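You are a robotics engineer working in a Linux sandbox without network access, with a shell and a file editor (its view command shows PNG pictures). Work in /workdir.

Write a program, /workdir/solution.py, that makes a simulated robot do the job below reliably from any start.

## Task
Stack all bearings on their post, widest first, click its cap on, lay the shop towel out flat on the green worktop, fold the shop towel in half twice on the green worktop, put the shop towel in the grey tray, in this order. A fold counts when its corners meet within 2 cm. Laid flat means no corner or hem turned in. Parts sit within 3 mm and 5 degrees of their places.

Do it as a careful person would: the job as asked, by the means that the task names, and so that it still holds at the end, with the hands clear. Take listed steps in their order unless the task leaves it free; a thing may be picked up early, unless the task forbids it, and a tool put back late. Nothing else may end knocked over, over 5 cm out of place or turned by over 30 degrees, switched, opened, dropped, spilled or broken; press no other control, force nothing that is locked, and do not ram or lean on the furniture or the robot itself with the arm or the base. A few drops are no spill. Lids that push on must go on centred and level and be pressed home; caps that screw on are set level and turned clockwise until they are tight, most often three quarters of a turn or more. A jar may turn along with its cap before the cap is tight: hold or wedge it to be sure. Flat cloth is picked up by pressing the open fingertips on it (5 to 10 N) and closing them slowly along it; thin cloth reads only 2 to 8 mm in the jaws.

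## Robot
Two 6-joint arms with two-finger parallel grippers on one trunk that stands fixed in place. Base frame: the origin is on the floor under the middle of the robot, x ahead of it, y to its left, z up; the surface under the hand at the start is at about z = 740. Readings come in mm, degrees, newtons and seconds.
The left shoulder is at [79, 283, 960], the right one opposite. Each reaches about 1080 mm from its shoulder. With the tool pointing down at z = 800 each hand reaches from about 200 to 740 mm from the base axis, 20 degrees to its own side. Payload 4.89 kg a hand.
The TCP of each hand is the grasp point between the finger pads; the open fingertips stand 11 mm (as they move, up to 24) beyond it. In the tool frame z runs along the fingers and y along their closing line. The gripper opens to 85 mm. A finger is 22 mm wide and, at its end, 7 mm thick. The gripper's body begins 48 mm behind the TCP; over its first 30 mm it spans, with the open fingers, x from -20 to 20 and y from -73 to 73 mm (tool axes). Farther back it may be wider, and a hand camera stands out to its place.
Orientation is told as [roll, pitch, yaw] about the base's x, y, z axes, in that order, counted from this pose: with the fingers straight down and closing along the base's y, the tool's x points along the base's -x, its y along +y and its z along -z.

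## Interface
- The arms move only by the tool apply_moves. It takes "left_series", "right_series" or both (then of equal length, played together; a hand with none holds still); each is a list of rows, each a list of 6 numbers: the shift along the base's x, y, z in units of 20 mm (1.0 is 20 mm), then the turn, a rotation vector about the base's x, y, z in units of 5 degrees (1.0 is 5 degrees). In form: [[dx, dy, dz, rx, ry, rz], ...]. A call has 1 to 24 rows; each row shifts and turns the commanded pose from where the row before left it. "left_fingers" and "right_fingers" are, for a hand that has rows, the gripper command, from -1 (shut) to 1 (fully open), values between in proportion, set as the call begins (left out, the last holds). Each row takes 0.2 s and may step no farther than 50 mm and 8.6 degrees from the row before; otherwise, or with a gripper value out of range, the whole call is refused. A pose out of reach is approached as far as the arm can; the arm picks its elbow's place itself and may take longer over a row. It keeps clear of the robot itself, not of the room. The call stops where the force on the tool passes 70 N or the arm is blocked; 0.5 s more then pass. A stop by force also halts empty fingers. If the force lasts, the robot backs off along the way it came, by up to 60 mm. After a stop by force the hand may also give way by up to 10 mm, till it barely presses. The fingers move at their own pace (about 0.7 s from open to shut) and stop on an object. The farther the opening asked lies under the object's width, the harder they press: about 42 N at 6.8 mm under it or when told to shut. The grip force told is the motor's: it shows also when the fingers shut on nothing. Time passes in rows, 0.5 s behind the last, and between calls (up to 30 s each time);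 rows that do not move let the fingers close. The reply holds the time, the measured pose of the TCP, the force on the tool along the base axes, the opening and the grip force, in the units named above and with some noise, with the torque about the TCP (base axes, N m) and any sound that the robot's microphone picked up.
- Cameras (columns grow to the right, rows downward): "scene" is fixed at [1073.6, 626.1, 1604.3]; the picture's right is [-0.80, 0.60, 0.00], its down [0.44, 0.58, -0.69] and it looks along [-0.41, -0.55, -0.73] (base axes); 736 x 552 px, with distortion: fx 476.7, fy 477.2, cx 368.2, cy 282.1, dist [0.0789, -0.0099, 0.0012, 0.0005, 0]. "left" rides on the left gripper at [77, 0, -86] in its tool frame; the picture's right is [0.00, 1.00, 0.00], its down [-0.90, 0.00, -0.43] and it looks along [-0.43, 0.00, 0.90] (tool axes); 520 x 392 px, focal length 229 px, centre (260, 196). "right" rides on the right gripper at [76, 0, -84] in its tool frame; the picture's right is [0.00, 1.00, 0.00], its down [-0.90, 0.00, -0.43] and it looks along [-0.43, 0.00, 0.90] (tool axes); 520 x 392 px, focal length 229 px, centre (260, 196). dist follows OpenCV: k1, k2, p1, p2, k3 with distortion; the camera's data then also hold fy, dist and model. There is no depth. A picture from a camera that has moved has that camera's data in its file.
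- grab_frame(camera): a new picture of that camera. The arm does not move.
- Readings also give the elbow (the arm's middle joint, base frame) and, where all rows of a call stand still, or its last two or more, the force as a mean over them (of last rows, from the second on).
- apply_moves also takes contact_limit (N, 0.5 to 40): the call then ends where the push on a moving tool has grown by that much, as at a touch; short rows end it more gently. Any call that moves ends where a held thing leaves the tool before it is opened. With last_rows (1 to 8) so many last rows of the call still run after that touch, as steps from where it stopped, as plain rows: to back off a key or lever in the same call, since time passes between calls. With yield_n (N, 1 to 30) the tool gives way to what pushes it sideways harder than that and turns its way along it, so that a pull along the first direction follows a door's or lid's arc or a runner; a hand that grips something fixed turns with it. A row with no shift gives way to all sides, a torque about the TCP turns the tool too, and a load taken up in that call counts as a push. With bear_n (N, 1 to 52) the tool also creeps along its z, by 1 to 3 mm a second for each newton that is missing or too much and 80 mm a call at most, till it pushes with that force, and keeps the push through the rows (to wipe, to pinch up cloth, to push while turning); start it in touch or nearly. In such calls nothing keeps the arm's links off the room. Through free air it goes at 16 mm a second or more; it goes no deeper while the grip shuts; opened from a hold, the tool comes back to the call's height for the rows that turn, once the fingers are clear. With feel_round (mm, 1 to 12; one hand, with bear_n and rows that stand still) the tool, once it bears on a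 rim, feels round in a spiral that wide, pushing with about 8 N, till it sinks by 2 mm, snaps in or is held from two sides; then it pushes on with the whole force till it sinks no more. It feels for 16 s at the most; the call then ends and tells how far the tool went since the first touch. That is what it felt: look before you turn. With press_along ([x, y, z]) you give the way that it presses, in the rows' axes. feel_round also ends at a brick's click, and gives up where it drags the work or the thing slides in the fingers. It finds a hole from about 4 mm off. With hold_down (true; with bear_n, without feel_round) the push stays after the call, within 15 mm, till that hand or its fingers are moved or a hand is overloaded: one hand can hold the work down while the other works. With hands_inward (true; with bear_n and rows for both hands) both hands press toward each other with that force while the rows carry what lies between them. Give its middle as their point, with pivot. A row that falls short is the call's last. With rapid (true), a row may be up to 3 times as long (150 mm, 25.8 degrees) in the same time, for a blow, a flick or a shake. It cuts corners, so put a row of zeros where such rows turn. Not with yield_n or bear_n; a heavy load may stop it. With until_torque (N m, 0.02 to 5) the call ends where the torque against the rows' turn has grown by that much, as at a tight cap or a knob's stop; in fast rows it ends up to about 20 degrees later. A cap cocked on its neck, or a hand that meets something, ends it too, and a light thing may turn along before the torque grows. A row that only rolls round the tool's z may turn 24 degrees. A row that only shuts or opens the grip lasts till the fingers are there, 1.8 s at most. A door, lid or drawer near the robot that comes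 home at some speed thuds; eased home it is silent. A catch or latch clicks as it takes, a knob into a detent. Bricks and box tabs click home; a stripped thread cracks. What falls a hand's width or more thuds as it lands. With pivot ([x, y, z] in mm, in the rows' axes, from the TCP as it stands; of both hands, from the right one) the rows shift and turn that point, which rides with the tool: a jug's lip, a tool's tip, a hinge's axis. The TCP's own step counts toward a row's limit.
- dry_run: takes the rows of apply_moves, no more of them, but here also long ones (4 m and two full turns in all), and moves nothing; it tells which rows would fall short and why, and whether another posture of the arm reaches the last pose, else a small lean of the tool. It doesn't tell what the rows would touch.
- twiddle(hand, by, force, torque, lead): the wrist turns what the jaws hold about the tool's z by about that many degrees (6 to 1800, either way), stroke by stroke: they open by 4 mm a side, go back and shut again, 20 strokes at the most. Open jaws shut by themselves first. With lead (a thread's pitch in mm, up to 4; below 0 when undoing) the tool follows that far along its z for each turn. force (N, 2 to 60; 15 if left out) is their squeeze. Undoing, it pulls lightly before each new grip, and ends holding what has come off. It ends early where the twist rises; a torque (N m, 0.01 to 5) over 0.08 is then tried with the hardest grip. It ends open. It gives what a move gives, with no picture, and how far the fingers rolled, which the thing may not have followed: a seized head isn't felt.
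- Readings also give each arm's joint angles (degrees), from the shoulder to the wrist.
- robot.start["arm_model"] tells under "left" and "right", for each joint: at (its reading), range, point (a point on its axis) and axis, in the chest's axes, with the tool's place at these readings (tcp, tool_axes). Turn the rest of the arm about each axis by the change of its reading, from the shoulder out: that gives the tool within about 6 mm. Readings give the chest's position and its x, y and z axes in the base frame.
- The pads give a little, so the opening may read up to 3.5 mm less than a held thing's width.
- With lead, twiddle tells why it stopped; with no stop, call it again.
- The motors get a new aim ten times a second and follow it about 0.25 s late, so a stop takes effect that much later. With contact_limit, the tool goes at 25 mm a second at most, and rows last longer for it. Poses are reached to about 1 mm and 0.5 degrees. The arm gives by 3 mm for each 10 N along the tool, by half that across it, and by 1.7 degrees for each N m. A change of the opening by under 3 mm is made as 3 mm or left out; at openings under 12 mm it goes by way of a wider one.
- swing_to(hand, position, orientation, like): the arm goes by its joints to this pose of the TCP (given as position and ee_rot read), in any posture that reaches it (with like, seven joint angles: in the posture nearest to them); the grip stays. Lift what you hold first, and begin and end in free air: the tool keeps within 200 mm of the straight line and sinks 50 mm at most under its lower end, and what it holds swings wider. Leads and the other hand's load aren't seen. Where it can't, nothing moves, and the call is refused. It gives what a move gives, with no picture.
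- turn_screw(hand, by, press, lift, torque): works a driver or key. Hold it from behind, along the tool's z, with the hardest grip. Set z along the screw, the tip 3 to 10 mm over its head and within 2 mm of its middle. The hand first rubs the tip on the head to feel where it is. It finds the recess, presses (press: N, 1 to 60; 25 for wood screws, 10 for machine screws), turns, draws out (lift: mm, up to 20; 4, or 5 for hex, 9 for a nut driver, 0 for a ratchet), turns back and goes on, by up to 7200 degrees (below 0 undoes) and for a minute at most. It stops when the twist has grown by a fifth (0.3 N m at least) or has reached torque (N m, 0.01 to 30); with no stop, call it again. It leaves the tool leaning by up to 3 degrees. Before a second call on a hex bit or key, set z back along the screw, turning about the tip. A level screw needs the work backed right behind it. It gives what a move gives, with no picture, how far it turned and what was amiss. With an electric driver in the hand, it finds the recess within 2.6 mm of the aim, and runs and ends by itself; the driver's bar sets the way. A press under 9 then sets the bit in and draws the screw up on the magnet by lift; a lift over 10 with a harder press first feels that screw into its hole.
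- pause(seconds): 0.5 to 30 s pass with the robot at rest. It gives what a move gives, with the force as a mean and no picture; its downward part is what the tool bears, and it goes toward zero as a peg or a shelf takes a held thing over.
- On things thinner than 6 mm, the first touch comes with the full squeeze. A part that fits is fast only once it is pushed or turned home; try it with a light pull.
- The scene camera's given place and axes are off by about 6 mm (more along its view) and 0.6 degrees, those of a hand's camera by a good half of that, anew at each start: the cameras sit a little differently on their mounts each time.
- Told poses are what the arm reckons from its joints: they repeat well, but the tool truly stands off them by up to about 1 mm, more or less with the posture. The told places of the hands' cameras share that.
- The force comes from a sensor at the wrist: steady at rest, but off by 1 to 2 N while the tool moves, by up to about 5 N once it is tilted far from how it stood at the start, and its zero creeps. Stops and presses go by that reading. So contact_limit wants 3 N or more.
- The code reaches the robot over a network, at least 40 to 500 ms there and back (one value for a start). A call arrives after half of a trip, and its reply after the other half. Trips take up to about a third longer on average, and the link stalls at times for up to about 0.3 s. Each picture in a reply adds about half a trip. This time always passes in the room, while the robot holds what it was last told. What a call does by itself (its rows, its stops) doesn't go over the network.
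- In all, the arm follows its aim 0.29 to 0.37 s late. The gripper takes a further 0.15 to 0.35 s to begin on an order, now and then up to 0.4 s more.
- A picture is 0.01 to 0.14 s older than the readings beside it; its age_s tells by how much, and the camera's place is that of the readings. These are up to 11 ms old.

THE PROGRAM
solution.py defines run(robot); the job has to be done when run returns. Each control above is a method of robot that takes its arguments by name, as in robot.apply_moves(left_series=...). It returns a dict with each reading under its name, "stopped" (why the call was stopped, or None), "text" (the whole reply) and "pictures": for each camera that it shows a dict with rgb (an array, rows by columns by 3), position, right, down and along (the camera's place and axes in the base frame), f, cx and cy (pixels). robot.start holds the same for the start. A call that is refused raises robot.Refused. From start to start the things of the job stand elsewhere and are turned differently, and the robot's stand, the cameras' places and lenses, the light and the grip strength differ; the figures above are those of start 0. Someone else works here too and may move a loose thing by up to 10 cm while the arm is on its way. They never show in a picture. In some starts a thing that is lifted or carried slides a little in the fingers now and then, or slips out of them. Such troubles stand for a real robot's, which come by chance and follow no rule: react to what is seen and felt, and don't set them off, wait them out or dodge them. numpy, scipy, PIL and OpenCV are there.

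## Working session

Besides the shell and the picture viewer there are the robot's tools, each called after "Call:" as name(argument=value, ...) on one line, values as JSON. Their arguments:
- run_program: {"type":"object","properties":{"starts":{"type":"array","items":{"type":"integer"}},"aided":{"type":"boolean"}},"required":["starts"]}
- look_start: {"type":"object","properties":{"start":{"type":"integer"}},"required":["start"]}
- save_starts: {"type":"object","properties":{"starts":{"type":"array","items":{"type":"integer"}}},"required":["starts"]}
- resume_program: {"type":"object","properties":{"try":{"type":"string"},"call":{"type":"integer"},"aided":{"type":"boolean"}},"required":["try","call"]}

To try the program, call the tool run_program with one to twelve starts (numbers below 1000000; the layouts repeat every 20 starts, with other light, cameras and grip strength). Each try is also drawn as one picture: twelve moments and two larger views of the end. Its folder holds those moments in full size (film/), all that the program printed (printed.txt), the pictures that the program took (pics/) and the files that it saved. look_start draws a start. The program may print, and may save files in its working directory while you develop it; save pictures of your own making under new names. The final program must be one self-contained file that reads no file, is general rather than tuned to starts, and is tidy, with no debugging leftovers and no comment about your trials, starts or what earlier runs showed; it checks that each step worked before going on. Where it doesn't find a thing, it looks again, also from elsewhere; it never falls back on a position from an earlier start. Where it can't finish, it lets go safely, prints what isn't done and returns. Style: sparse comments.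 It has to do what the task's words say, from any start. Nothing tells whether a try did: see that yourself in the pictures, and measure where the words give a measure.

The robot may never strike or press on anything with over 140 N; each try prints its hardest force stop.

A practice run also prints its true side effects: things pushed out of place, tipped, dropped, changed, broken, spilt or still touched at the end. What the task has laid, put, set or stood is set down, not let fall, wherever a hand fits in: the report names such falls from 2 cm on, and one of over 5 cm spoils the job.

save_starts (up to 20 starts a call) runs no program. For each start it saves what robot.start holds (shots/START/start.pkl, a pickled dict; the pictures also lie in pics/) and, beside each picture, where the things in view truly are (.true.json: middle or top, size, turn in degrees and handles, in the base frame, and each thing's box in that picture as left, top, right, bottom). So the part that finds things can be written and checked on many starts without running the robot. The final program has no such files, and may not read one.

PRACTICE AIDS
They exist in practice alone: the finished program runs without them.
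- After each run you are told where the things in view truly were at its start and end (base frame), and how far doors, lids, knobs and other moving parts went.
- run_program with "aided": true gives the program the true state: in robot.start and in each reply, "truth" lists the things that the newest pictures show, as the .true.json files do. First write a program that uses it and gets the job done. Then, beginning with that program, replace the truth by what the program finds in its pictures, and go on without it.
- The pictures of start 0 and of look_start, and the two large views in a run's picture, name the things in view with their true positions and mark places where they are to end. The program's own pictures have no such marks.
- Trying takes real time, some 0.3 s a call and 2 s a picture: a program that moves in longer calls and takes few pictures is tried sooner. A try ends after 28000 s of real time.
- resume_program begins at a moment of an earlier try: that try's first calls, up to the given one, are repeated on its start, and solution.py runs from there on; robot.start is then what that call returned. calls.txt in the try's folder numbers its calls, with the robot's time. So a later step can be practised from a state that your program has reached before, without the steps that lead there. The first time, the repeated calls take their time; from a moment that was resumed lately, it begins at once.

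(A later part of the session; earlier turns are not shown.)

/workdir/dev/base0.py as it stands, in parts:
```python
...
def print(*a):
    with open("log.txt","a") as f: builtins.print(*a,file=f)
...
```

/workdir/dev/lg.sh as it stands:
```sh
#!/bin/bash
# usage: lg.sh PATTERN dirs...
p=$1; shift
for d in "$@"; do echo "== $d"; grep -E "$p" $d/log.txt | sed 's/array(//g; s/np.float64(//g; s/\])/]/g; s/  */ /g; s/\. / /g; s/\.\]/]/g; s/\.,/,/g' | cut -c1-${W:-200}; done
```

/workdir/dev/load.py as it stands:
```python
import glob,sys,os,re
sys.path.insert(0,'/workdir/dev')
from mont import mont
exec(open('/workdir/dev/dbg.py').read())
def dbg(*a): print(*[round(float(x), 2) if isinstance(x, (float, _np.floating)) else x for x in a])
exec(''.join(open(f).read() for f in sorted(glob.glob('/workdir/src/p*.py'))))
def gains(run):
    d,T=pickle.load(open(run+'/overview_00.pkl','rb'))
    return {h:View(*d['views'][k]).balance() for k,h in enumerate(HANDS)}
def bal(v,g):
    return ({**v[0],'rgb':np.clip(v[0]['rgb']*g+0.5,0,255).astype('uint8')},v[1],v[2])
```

View /workdir/pics/m.png

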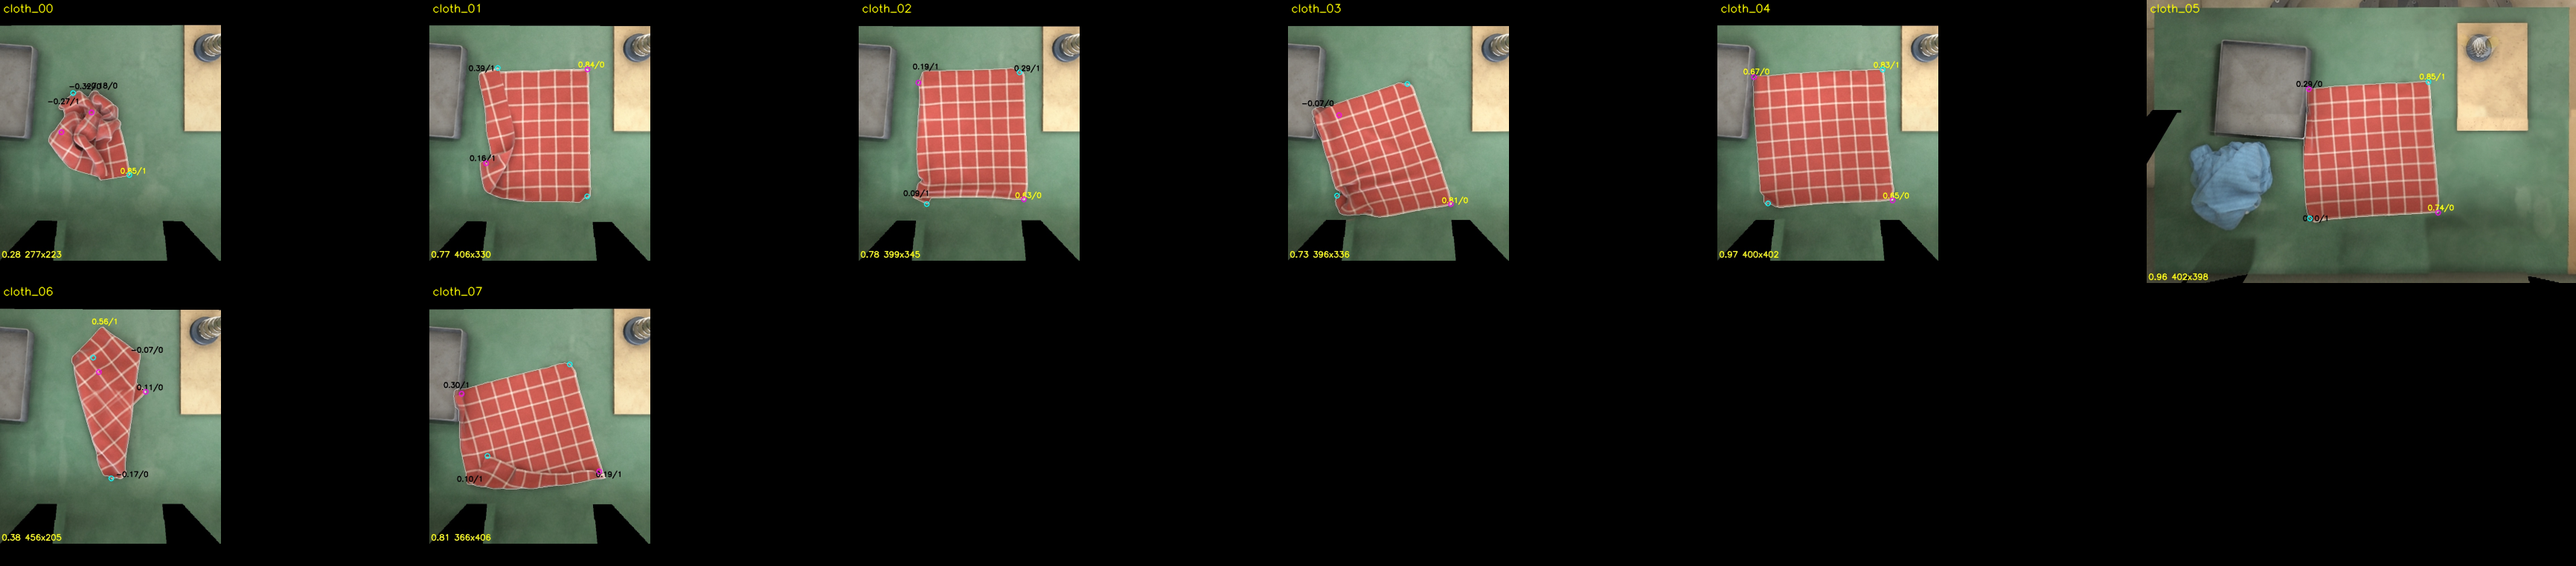

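```bash
cd /workdir; cat dev/t_corners.py; W=130 dev/lg.sh "^survey [0-9]|^spread|^smooth|FLAT |TRUE survey" runs/028_start{25,28,29,30,35} | awk '/FLAT/{skip=1} /^==/{skip=0} !skip' | grep -v -E "^survey [0-9] [0-9.]+ 0\.[2-8]|\] 0\.[2-8][0-9]? "
```

```text
# crops of the four true corners from survey pkl files
exec(open('/workdir/dev/load.py').read())
tiles=[]
for f in sys.argv[1:]:
    d,T=pickle.load(open(f,'rb')); V=[View(*v).remounted(d['mount']['right']) for v in d['views'][-2:]]
    C=np.array(T['shop towel']['own_corners']); m=C.mean(0)
    for c in sorted(C,key=lambda c:(c[0]>m[0],c[1]>m[1])):
        q=c[:2]+12*unit(m[:2]-c[:2]); p=Plan(V,q-48,q+48,742,0.4); im=np.clip(p.rgb*1.2,0,255).astype('uint8').copy()
        v=min(V,key=lambda v:norm(v.origin-c)); a=v.on_plane(v.project(c),742)[:2]
        cv2.circle(im,[int(x) for x in p.cell(a)[::-1]],4,(0,255,255),1)
        cv2.putText(im,f.split('start')[1].replace('/survey','')[:-4]+' z%d'%c[2],(2,14),0,0.5,(255,255,0),1); tiles.append(im[:240,:240])
while len(tiles)%8: tiles.append(tiles[0]*0)
cv2.imwrite('/workdir/pics/m.png',np.vstack([np.hstack(tiles[i:i+8]) for i in range(0,len(tiles),8)])[...,::-1])
== runs/028_start25
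spread [([672, -83], 1, 1.0), ([ 640, -239], None, 0.03)] [12 12] False
spread [([808, -26], 1, 0.6), ([475, -61], 0, 1.0)] [144 -9] True
 TRUE survey [[822, -291, 755], [435, -293, 741], [442, 104, 741], [809, 68, 755]] 0.99 755.0
survey 2 644.7 0.97 0.98 [395 396 394 394] [ 2.6 1.9 21.9 4.1] [632.7 -97.5] -1.28 19.99
smooth [836.5 95.1] 21.86 left 0 60
smooth [ 827.4 -298.4] 4.13 right 0 60
 TRUE survey [[826, -295, 746], [435, -293, 741], [442, 104, 741], [830, 84, 759]] 1.0 759.0
survey 3 681.9 0.97 0.98 [395 398 393 394] [2.7 2.4 4.7 2 ] [633.7 -97.6] -1.37 19.69
== runs/028_start28
spread [([735, -63], 1, 0.7), ([ 637, -268], None, 0.13)] [26 26] False
 TRUE survey [[444, -3, 741], [472, -383, 741], [835, -315, 752], [822, 12, 741]] 0.95 763.0
survey 1 428.1 0.94 0.97 [380 395 363 382] [ 4.8 0 12 6.1] [ 653.4 -181.2] 3.47 0.22
spread [([459, -14], 0, 1.0), ([ 484, -367], 1, 1.0)] [ 86 -86] True
 TRUE survey [[844, 32, 754], [810, -333, 757], [434, -321, 749], [471, 60, 753]] 0.98 757.0
survey 2 479.0 0.97 0.98 [395 394 389 390] [ 1.9 8.1 5.2 12.2] [ 641.3 -141.8] -4.83 4.89
smooth [464.5 70.9] 8.09 left 0 60
smooth [856.9 36.3] 5.16 left 0 60
smooth [ 821.9 -351.6] 12.2 right 0 60
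 TRUE survey [[848, 33, 750], [815, -339, 758], [434, -321, 749], [470, 61, 752]] 0.98 758.0
survey 3 524.9 0.97 0.98 [396 394 390 390] [1.9 8.5 3.6 7.4] [ 641.5 -141.4] -4.75 4.88
== runs/028_start29
spread [([611, 25], 1, 0.78), ([ 477, -113], None, 0.1)] [139 5] True
spread [([800, -24], 1, 0.6), ([ 495, -116], 0, 1.0)] [165 -29] True
spread [([ 452, -268], None, 0.05), ([ 807, -307], 0, 0.74)] [ -84 -191] True
 TRUE survey [[479, 74, 741], [772, 10, 750], [825, -344, 750], [466, -293, 755]] 0.94 764.0
survey 3 542.0 0.93 0.93 [398 324 387 396] [23.2 1.3 0 3.4] [ 648.9 -140.5] -5.34 1.89
spread [([ 458, -280], None, 0.11), ([ 816, -335], 0, 0.91)] [ 50 -190] True
 TRUE survey [[468, 79, 753], [446, -303, 760], [826, -338, 741], [849, 33, 741]] 0.97 760.0
survey 4 588.0 0.97 0.96 [403 395 384 398] [10.1 5.2 12.9 6.5] [ 648.2 -127.6] -4.28 -11.09
smooth [ 435.6 -312.8] 10.12 right 0 60
smooth [857.7 43.1] 12.92 left 0 60
smooth [ 832.9 -339.6] 6.55 right 0 60
 TRUE survey [[468, 79, 753], [440, -309, 755], [828, -338, 741], [861, 47, 741]] 0.99 755.0
survey 5 634.9 0.98 0.97 [404 401 395 398] [5.4 5.7 8.9 5.1] [ 647.9 -129.2] -4.76 -10.1
== runs/028_start30
spread [([641, -35], None, 0.12), ([ 514, -245], None, 0.21)] [31 31] False
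spread [([778, 63], None, 0.04), ([ 552, -203], 0, 1.0)] [ 80 -57] True
 TRUE survey [[823, -347, 747], [432, -348, 741], [443, 47, 741], [818, 24, 759]] 0.99 759.0
survey 2 615.5 0.97 0.97 [395 400 393 392] [ 0 2.7 17 2.8] [ 632.8 -153.7] -1.13 23.5
smooth [839.4 41.6] 16.99 left 0 60
smooth [ 823 -351.2] 2.77 right 0 60
 TRUE survey [[824, -347, 741], [432, -348, 741], [443, 47, 741], [832, 33, 755]] 0.99 755.0
survey 3 653.4 0.97 0.97 [395 400 394 392] [0 2.5 7.9 5.7] [ 632.9 -153.4] -1.03 23.5
== runs/028_start35
spread [([ 711, -135], 1, 1.0), ([ 654, -337], None, 0.15)] [16 16] False
 TRUE survey [[437, -31, 741], [471, -417, 741], [782, -325, 741], [805, -21, 741]] 0.92 767.0
survey 1 795.5 0.92 0.94 [394 396 366 352] [ 8.7 3.3 22.8 10.6] [ 647.7 -210.7] 4.38 -8.49
spread [([796, -28], 1, 0.6), ([450, -43], 0, 1.0)] [145 -2] True
 TRUE survey [[822, -358, 757], [438, -365, 741], [441, 24, 753], [804, -2, 753]] 0.98 757.0
survey 2 843.2 0.98 0.98 [399 395 395 393] [ 2.7 1.9 22.5 5.2] [ 631 -166.6] -0.34 -9.2
smooth [831.1 25.6] 22.48 left 0 60
smooth [ 828 -369.1] 5.2 right 0 60
 TRUE survey [[825, -363, 752], [438, -365, 741], [441, 24, 753], [823, 14, 760]] 0.99 760.0
survey 3 886.2 0.98 0.97 [399 396 395 393] [2.7 2.2 4.2 2.5] [ 631 -166.8] -0.47 -9.2
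```

```bash
cd /workdir; python3 dev/t_corners.py runs/028_start25/survey_0{2,3}.pkl runs/028_start35/survey_0{2,3}.pkl runs/028_start38/survey_0{3,4}.pkl runs/028_start31/survey_0{4,5}.pkl runs/028_start28/survey_0{2,3}.pkl
```

```text
(no output)
```

View /workdir/pics/m.png

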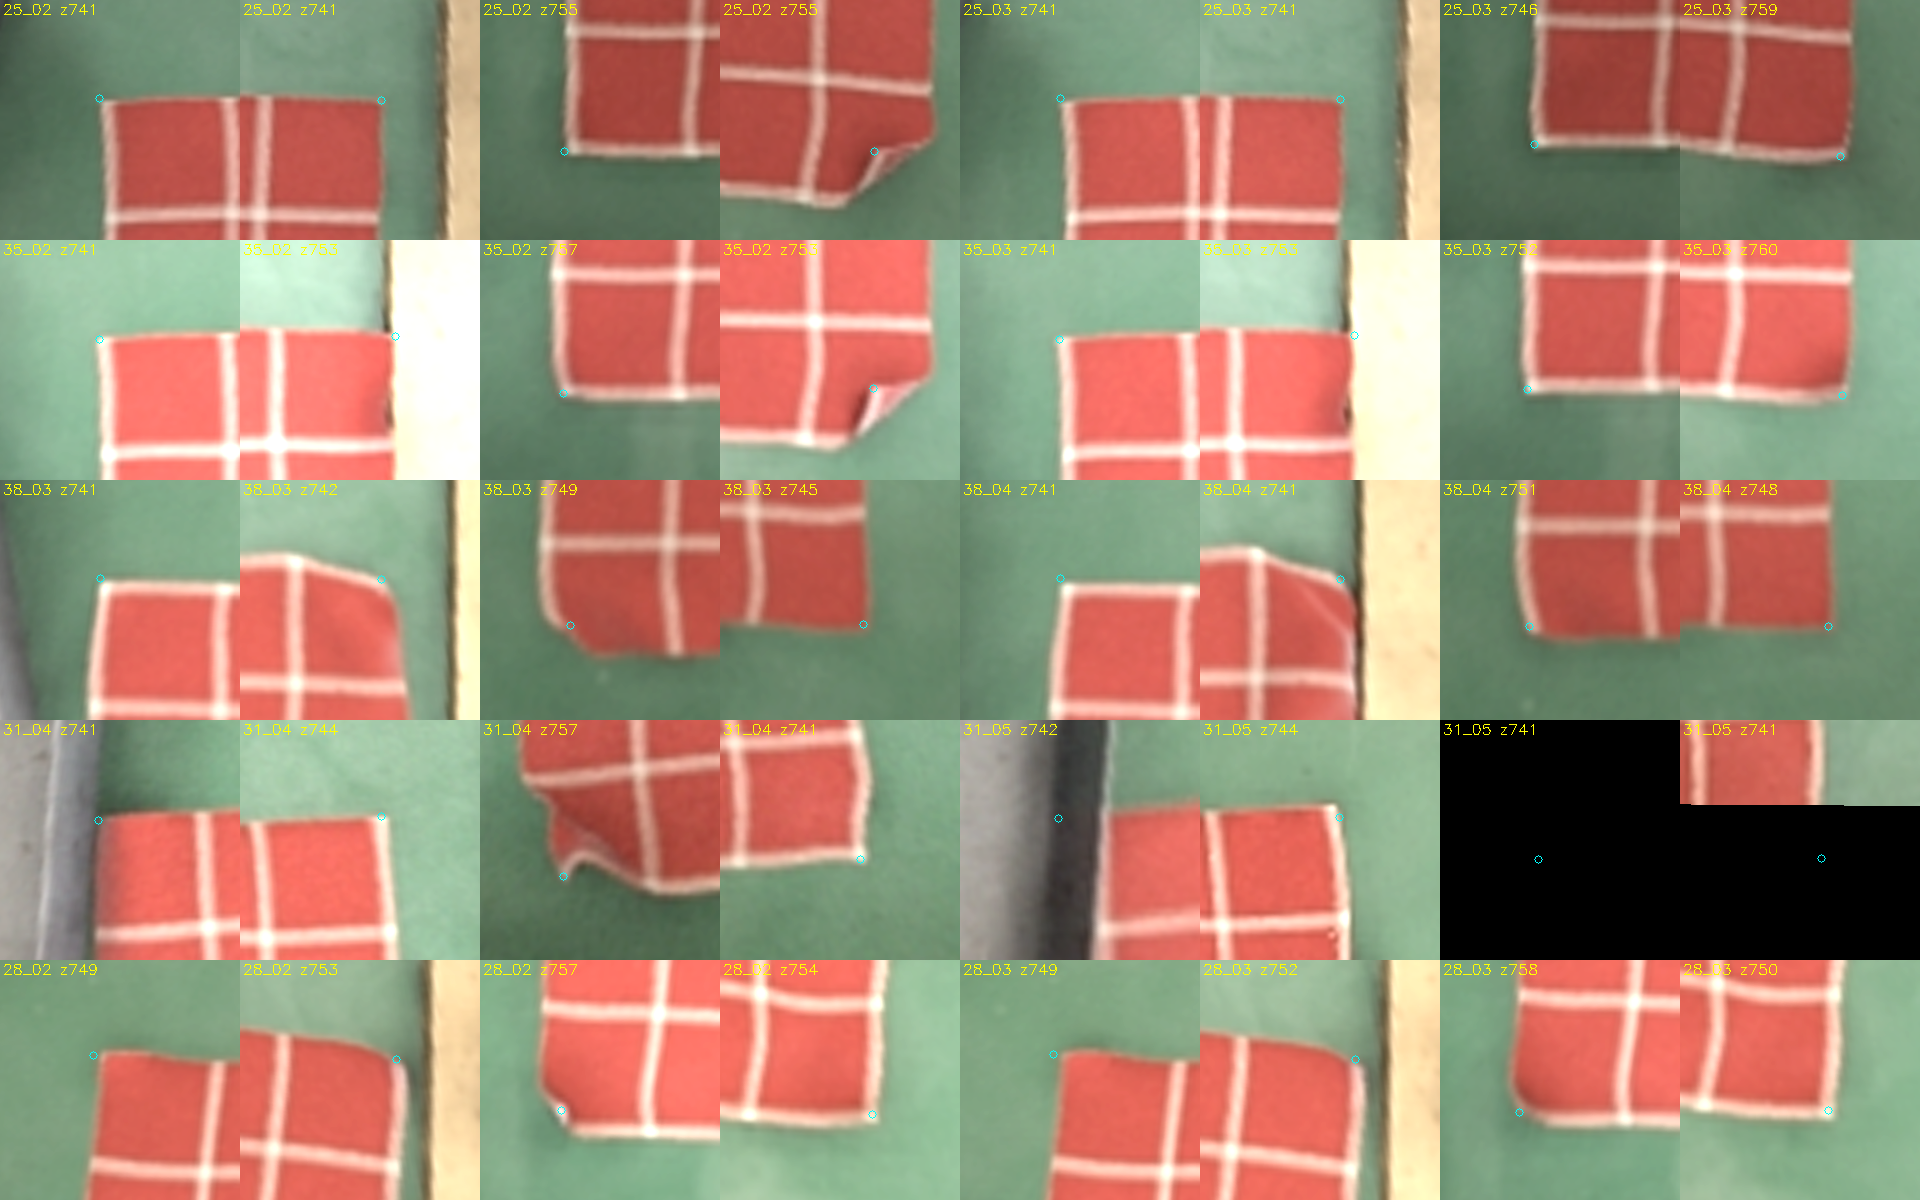

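```bash
cd /workdir; cat > dev/t_kind.py <<'E'
import glob,re,ast,numpy as np
seen=set()
for f in sorted(glob.glob('runs/*/log.txt')):
    prev=None
    for l in open(f):
        m=re.match(r'\s*TRUE (.*?) ?(\[\[.*\]\]) (\S+) (\S+)',l)
        if not m: continue
        C=np.array(ast.literal_eval(m.group(2)),float)
        if prev is not None and re.search('pinch|held',m.group(1)) and m.group(2) not in seen and float(m.group(3))>0.4:
            seen.add(m.group(2))
            print(f[5:16],m.group(1),m.group(3),' '.join(f"{'SE'[i%2]}({prev[i,0]:.0f}) {prev[i,2]-741:.0f}->{C[i,2]-741:.0f}" for i in range(4) if abs(C[i,2]-prev[i,2])>3))
        prev=C
E
python3 dev/t_kind.py; grep -ho "TRUE [a-z0-9 _]*" runs/*/log.txt | sort | uniq -c | sort -rn | head -20
```

```text
008_start9/ pinched 0.95 E(425) 0->10 S(430) 0->19
009_start0/ pinched 0.96 E(480) 10->24 S(462) 2->12
011_start12 pinched 0.95 S(743) 0->12
011_start12 pinched 0.42 E(324) 0->15
011_start18 pinched 0.97 S(739) 6->20 S(342) 9->4 E(355) 3->26
011_start18 pinched 0.44 S(347) 4->10
011_start9/ pinched 0.96 S(740) 5->26 E(348) 0->9
011_start9/ pinched 0.47 S(733) 29->9 E(413) 25->14 E(753) 15->30
012_start9/ pinched 0.96 S(766) 6->33 E(746) 0->7
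012_start9/ pinched 0.49 S(721) 0->10
013_start0/ pinched 0.97 S(831) 10->25 E(823) 15->29
013_start0/ pinched 0.49 S(823) 0->9
013_start16 pinched 0.97 S(828) 0->7 E(818) 16->29
013_start16 pinched 0.49 S(811) 8->29 E(815) 0->13
021_start0/ pinched 0.95 S(821) 14->36 E(821) 18->30
021_start12 pinched 0.97 S(824) 3->12 E(825) 16->27
021_start12 pinched 0.49 S(819) 20->34 E(819) 10->18
021_start12 pinched 0.49 S(818) 21->44 E(811) 9->22
021_start15 pinched 0.98 S(841) 7->32 E(820) 0->8
021_start16 pinched 0.97 S(822) 17->32 E(821) 13->25
021_start16 pinched 0.49 S(818) 0->8 E(827) 0->7
021_start16 pinched 0.48 S(816) 0->14 E(822) 0->6
021_start8/ pinched 0.98 S(819) 9->30 E(823) 17->28
021_start8/ pinched 0.5 E(812) 4->22 S(819) 5->24
027_start16 pinched 0.87 
027_start16 pinched 0.48 
    325 TRUE survey 
     44 TRUE mid 
     38 TRUE pinched 
     36 TRUE stage 
     24 TRUE hanging 
     22 TRUE before 
     16 TRUE leg 
     15 TRUE tray 
     12 TRUE laid 
     10 TRUE carry 
      8 TRUE halved 
      6 TRUE in tray 
      5 TRUE in 
      5 TRUE half 
      4 TRUE up 
      4 TRUE lifted 
      4 TRUE down tips 
      4 TRUE before rim 
      4 TRUE before repair 
      3 TRUE smoothed 
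```

```bash
cd /workdir; grep -A22 "spread \[(array(\[846" runs/028_start31/log.txt | cut -c1-260 | sed 's/  */ /g' | head -16; grep -A22 "^spread.*-178" runs/028_start38/log.txt | cut -c1-260| sed 's/  */ /g' | head -18; grep -h "taut" runs/02[78]*/log.txt | awk '{print ($2>0)}' | sort | uniq -c
```

```text
spread [(array([846., 56.]), 0, 1.0), (array([483., 32.]), 1, 1.0)] [184. -6.] True
 mv 597.5 9 {'l': 44, 'r': 44} |l [846.1 55. 915. -0.7 -0.1 -44.8] F[-0.6 -0.6 -0.8] o44.3/0 |r [483.1 30.8 914.1 -0.8 0.3 49.6] F[ 0.2 0.8 -1. ] o44.3/0 
 mv 599.9 4 {'l': 44, 'r': 44} |l [846.4 55.6 788.5 -0.7 -0.1 -44.8] F[ 0.2 -0.5 0.5] o44.3/0 |r [483. 32.1 789.6 -0.6 0.1 49.6] F[ 0.3 0.6 -0.1] o44.3/0 
 mv 601.4 3 {'contact_limit': 14} |l [846.4 55.5 767.8 -0.7 -0.1 -44.8] F[-0.6 -0.5 0.1] o44.3/0 |r [482.6 31.2 767.6 -0.6 0.1 50.1] F[0. 0.4 0.3] o44.3/0 
 mv 603.3 6 {'bear_n': 8} |l [846.8 55.3 762.5 -1. 0.3 -44.9] F[-0.8 -0.2 5.7] o44.7/2 |r [482.7 31.2 762.7 -1. 0. 50. ] F[-0.4 -0.1 6. ] o44.7/1 
 mv 606.0 3 {'l': 0, 'r': 0} {'bear_n': 8} |l [844.8 54.8 765.5 -0.9 0.2 -45.2] F[-6.3 -1.6 8. ] o1.7/38 |r [485. 31.2 765.4 -1.1 -0.5 49.9] F[ 7.2 -0. 7.7] o2.3/38 
 mv 607.1 2 {'l': 0, 'r': 0} |l [847.5 56.9 773.5 -0.3 0. -44.7] F[-2.1 -1. 0. ] o1.7/38 |r [480.4 31.7 773.7 -0.3 0.3 49.9] F[ 1.5 0. -0.2] o2.3/38 
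 mv 611.9 33 |l [ 653. 102.5 1113.1 -0.3 0. 61. ] F[ 0. 0. -0.8] o0.0/31 |r [ 458.7 -158.1 1112.5 0. 0.1 46.3] F[-0.4 0.6 -0.9] o2.3/37 stopped in row 21 (left hand): the held thing left the tool; the commanded pose is now the mea
 mv 615.1 13 |l [ 474.3 69.1 1184.5 -0.1 0.1 138.8] F[ 0.1 -0.7 -0.1] o0.0/31 |r [ 474.2 -231.2 1184.1 -0.1 0.1 44.1] F[ 0.1 1.3 -0.6] o2.3/38 
 taut 0.0 ['right']
 mv 617.6 9 |l [ 430.3 469.7 1050. 0. -0.1 -0.2] F[-0.8 -0.8 -0.3] o0.0/31 
 mv 619.9 8 |r [ 341.5 -79.7 1183.8 0.3 -0.1 44.1] F[ 0.3 0.5 -0.4] o2.3/38 
 mv 625.4 29 |r [747.5 -80.9 823.6 -0.4 0.1 44.2] F[-0.1 0.5 -0.1] o2.3/38 
 mv 627.1 29 |r [800.5 -80.5 778.5 -0.4 0.2 44.2] F[-0.6 0.9 -0.3] o2.3/38 
 mv 628.6 1 {'l': 32, 'r': 32} |l [ 430.8 469.6 1050. 0.3 0. -0.1] F[-0.5 -0.3 -0.8] o31.9/0 |r [800.4 -80.5 778.5 -0.4 0.2 44.2] F[-0.5 0.9 -0.3] o32.3/0 
 mv 629.9 3 |r [801.1 -80.9 913.9 -0.1 0.1 44.2] F[ 0.5 1.2 -0.5] o32.3/0 
spread [(array([ 427., -294.]), 0, 0.83), (array([ 788., -301.]), 1, 0.81)] [ 1. -178.] True
 mv 649.3 12 {'l': 44, 'r': 44} |l [ 427.6 -294.9 914.7 0.6 -0.4 -46.1] F[-0.6 -0.5 -0.7] o44.5/0 |r [ 788.1 -300.8 914.5 0.9 0.1 43.6] F[ 0.6 0.4 -0.1] o44.5/0 
 mv 651.0 4 {'l': 44, 'r': 44} |l [ 427.5 -294.5 789.2 0.7 0.3 -46.1] F[-0.5 -0.2 0. ] o44.5/0 |r [ 789. -300.9 789.8 0.5 -0.1 43.6] F[ 0.2 0.1 -0.4] o44.5/0 
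 mv 652.9 3 {'contact_limit': 14} |l [ 427. -293.6 767.6 0.6 -0.3 -46.1] F[-0.5 -0.9 -0.1] o44.5/0 |r [ 787.7 -300.4 766.7 0.5 -0.1 43.6] F[ 0.4 0.6 -0.5] o44.5/0 
 mv 655.9 6 {'bear_n': 8} |l [ 427.8 -294.3 762.6 0.9 -0.1 -45.9] F[-0.7 1.1 6. ] o42.9/2 |r [ 788.2 -300.4 763.1 0.7 -0.1 43.7] F[-0.7 -0.5 7.4] o44.8/2 
 mv 662.2 3 {'l': 0, 'r': 0} {'bear_n': 8} |l [ 429.6 -294.5 765. 1. -0.5 -45.9] F[4.6 0.9 8.2] o7.0/4 |r [ 786. -298.9 765.8 1.1 0.2 43.8] F[-7. 1.9 8.3] o2.9/29 
 mv 663.5 2 {'l': 0, 'r': 0} |l [ 424.9 -294.3 773.3 0.4 0.5 -46. ] F[-0.8 -0.5 -0.4] o6.1/0 |r [ 790.3 -301.7 773.6 0.1 -0.2 43.9] F[ 0.1 0.6 -0.9] o2.9/29 stopped in row 2 (left hand): the held thing left the tool; the commanded pose i
 mv 670.1 33 |l [ 443.7 -44.3 1157.1 -0.3 0. -45.5] F[-0.7 -0.5 -0.8] o0.0/24 |r [ 586.6 -327.7 1158.4 0.1 0. -81.5] F[ 0.6 0.2 -1.1] o2.9/29 
 mv 672.7 33 |l [ 474.8 11.5 1183.2 -0.3 0. -45. ] F[-0.9 -0.6 -0.6] o0.0/23 |r [ 474.9 -289. 1183.6 0.1 0.1 -134.9] F[ 1.3 0.4 -0.6] o2.9/29 
 taut 0.0 ['right']
 mv 675.0 7 |l [ 429.3 469.8 1050.1 0.1 0. 0.3] F[-0.1 -0.3 0.2] o0.0/23 
 mv 677.5 8 |r [ 341.4 -138.6 1184.1 -0.1 0.1 -134.9] F[ 0.9 0.3 -0.8] o2.9/29 
 mv 683.1 29 |r [ 747.2 -137.5 823.1 -0.1 0.1 -134.3] F[ 0. 0.1 -0.4] o2.9/29 
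 mv 685.0 29 |r [ 800.5 -138.3 778. -0.1 0.1 -134.3] F[ 0. 0.1 -0.3] o2.9/28 
 mv 686.5 1 {'l': 32, 'r': 32} |l [ 429.8 470. 1050.3 0.4 0.1 0.3] F[-0.7 -0.1 -0.1] o32.0/0 |r [ 800.5 -138.3 778. -0.1 0.1 -134.3] F[ 0.2 -0. -0.3] o31.7/0 
 mv 687.9 3 |r [ 801.3 -138. 914.1 0. 0.1 -134.3] F[ 0.4 0.1 -1. ] o31.7/0 
 mv 690.7 9 {'l': 85, 'r': 85} |l [ 429.9 470. 1050.3 0. -0.2 -0.1] F[-0.7 -0.7 -0.5] o85.1/0 |r [ 554.2 -138.3 1088.6 -0.2 7.6 -0.2] F[ 0.8 0.5 -0.4] o85.1/0 
 mv 692.5 3 {'l': 85, 'r': 85} |l [ 430.2 470.5 1049.7 -0.3 0.1 -0. ] F[-0.2 -0.5 -0.4] o85.1/0 |r [ 759.5 -137.3 1070.6 0.1 5.6 -0.2] F[ 0.8 0.6 -0.5] o85.1/0 
      4 0
     43 1
```

```bash
cd /workdir; ls; ls src dev; wc -l src/*
```

```text
dev
pics
runs
shots
solution.py
src
start0
dev:
base0.py
build.sh
bx.sh
crop.py
dbg.py
exp2.py
exp3.py
exp_common.py
fake.py
layouts.py
lg.sh
load.py
m10.py
m11.py
m12.py
m13.py
m14.py
m15.py
m20.py
m21.py
m30.py
m40.py
m41.py
m42.py
m43.py
m44.py
m50.py
m8.py
m9.py
main_exp4.py
mont.py
mounts.pkl
old2_p6.py
old3_p6.py
old4_p5.py
old4_p6.py
old4_p7.py
old4_p8.py
old_p3.py
old_p5.py
old_p6.py
smoke.py
src_ctx7
src_ctx8
t_bench.py
t_cal.py
t_cap.py
t_cap2.py
t_cap3.py
t_cap4.py
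t_cap5.py
t_cap6.py
t_close.py
t_cloth.py
t_corner.py
t_corners.py
t_cq.py
t_fing.py
t_frame.py
t_kind.py
t_open.py
t_part.py
t_pk.py
t_ring.py
t_seal.py
t_stripe.py
t_tray.py
t_wb.py
t_zoom.py

src:
p0_head.py
p1_rig.py
p2_view.py
p3_parts.py
p4_stack.py
p5_cloth.py
p6_towel.py
p7_flat.py
p8_fold.py
p9_main.py
  110 src/p0_head.py
  131 src/p1_rig.py
  202 src/p2_view.py
  312 src/p3_parts.py
  389 src/p4_stack.py
  151 src/p5_cloth.py
  130 src/p6_towel.py
  173 src/p7_flat.py
  168 src/p8_fold.py
   30 src/p9_main.py
 1796 total
```

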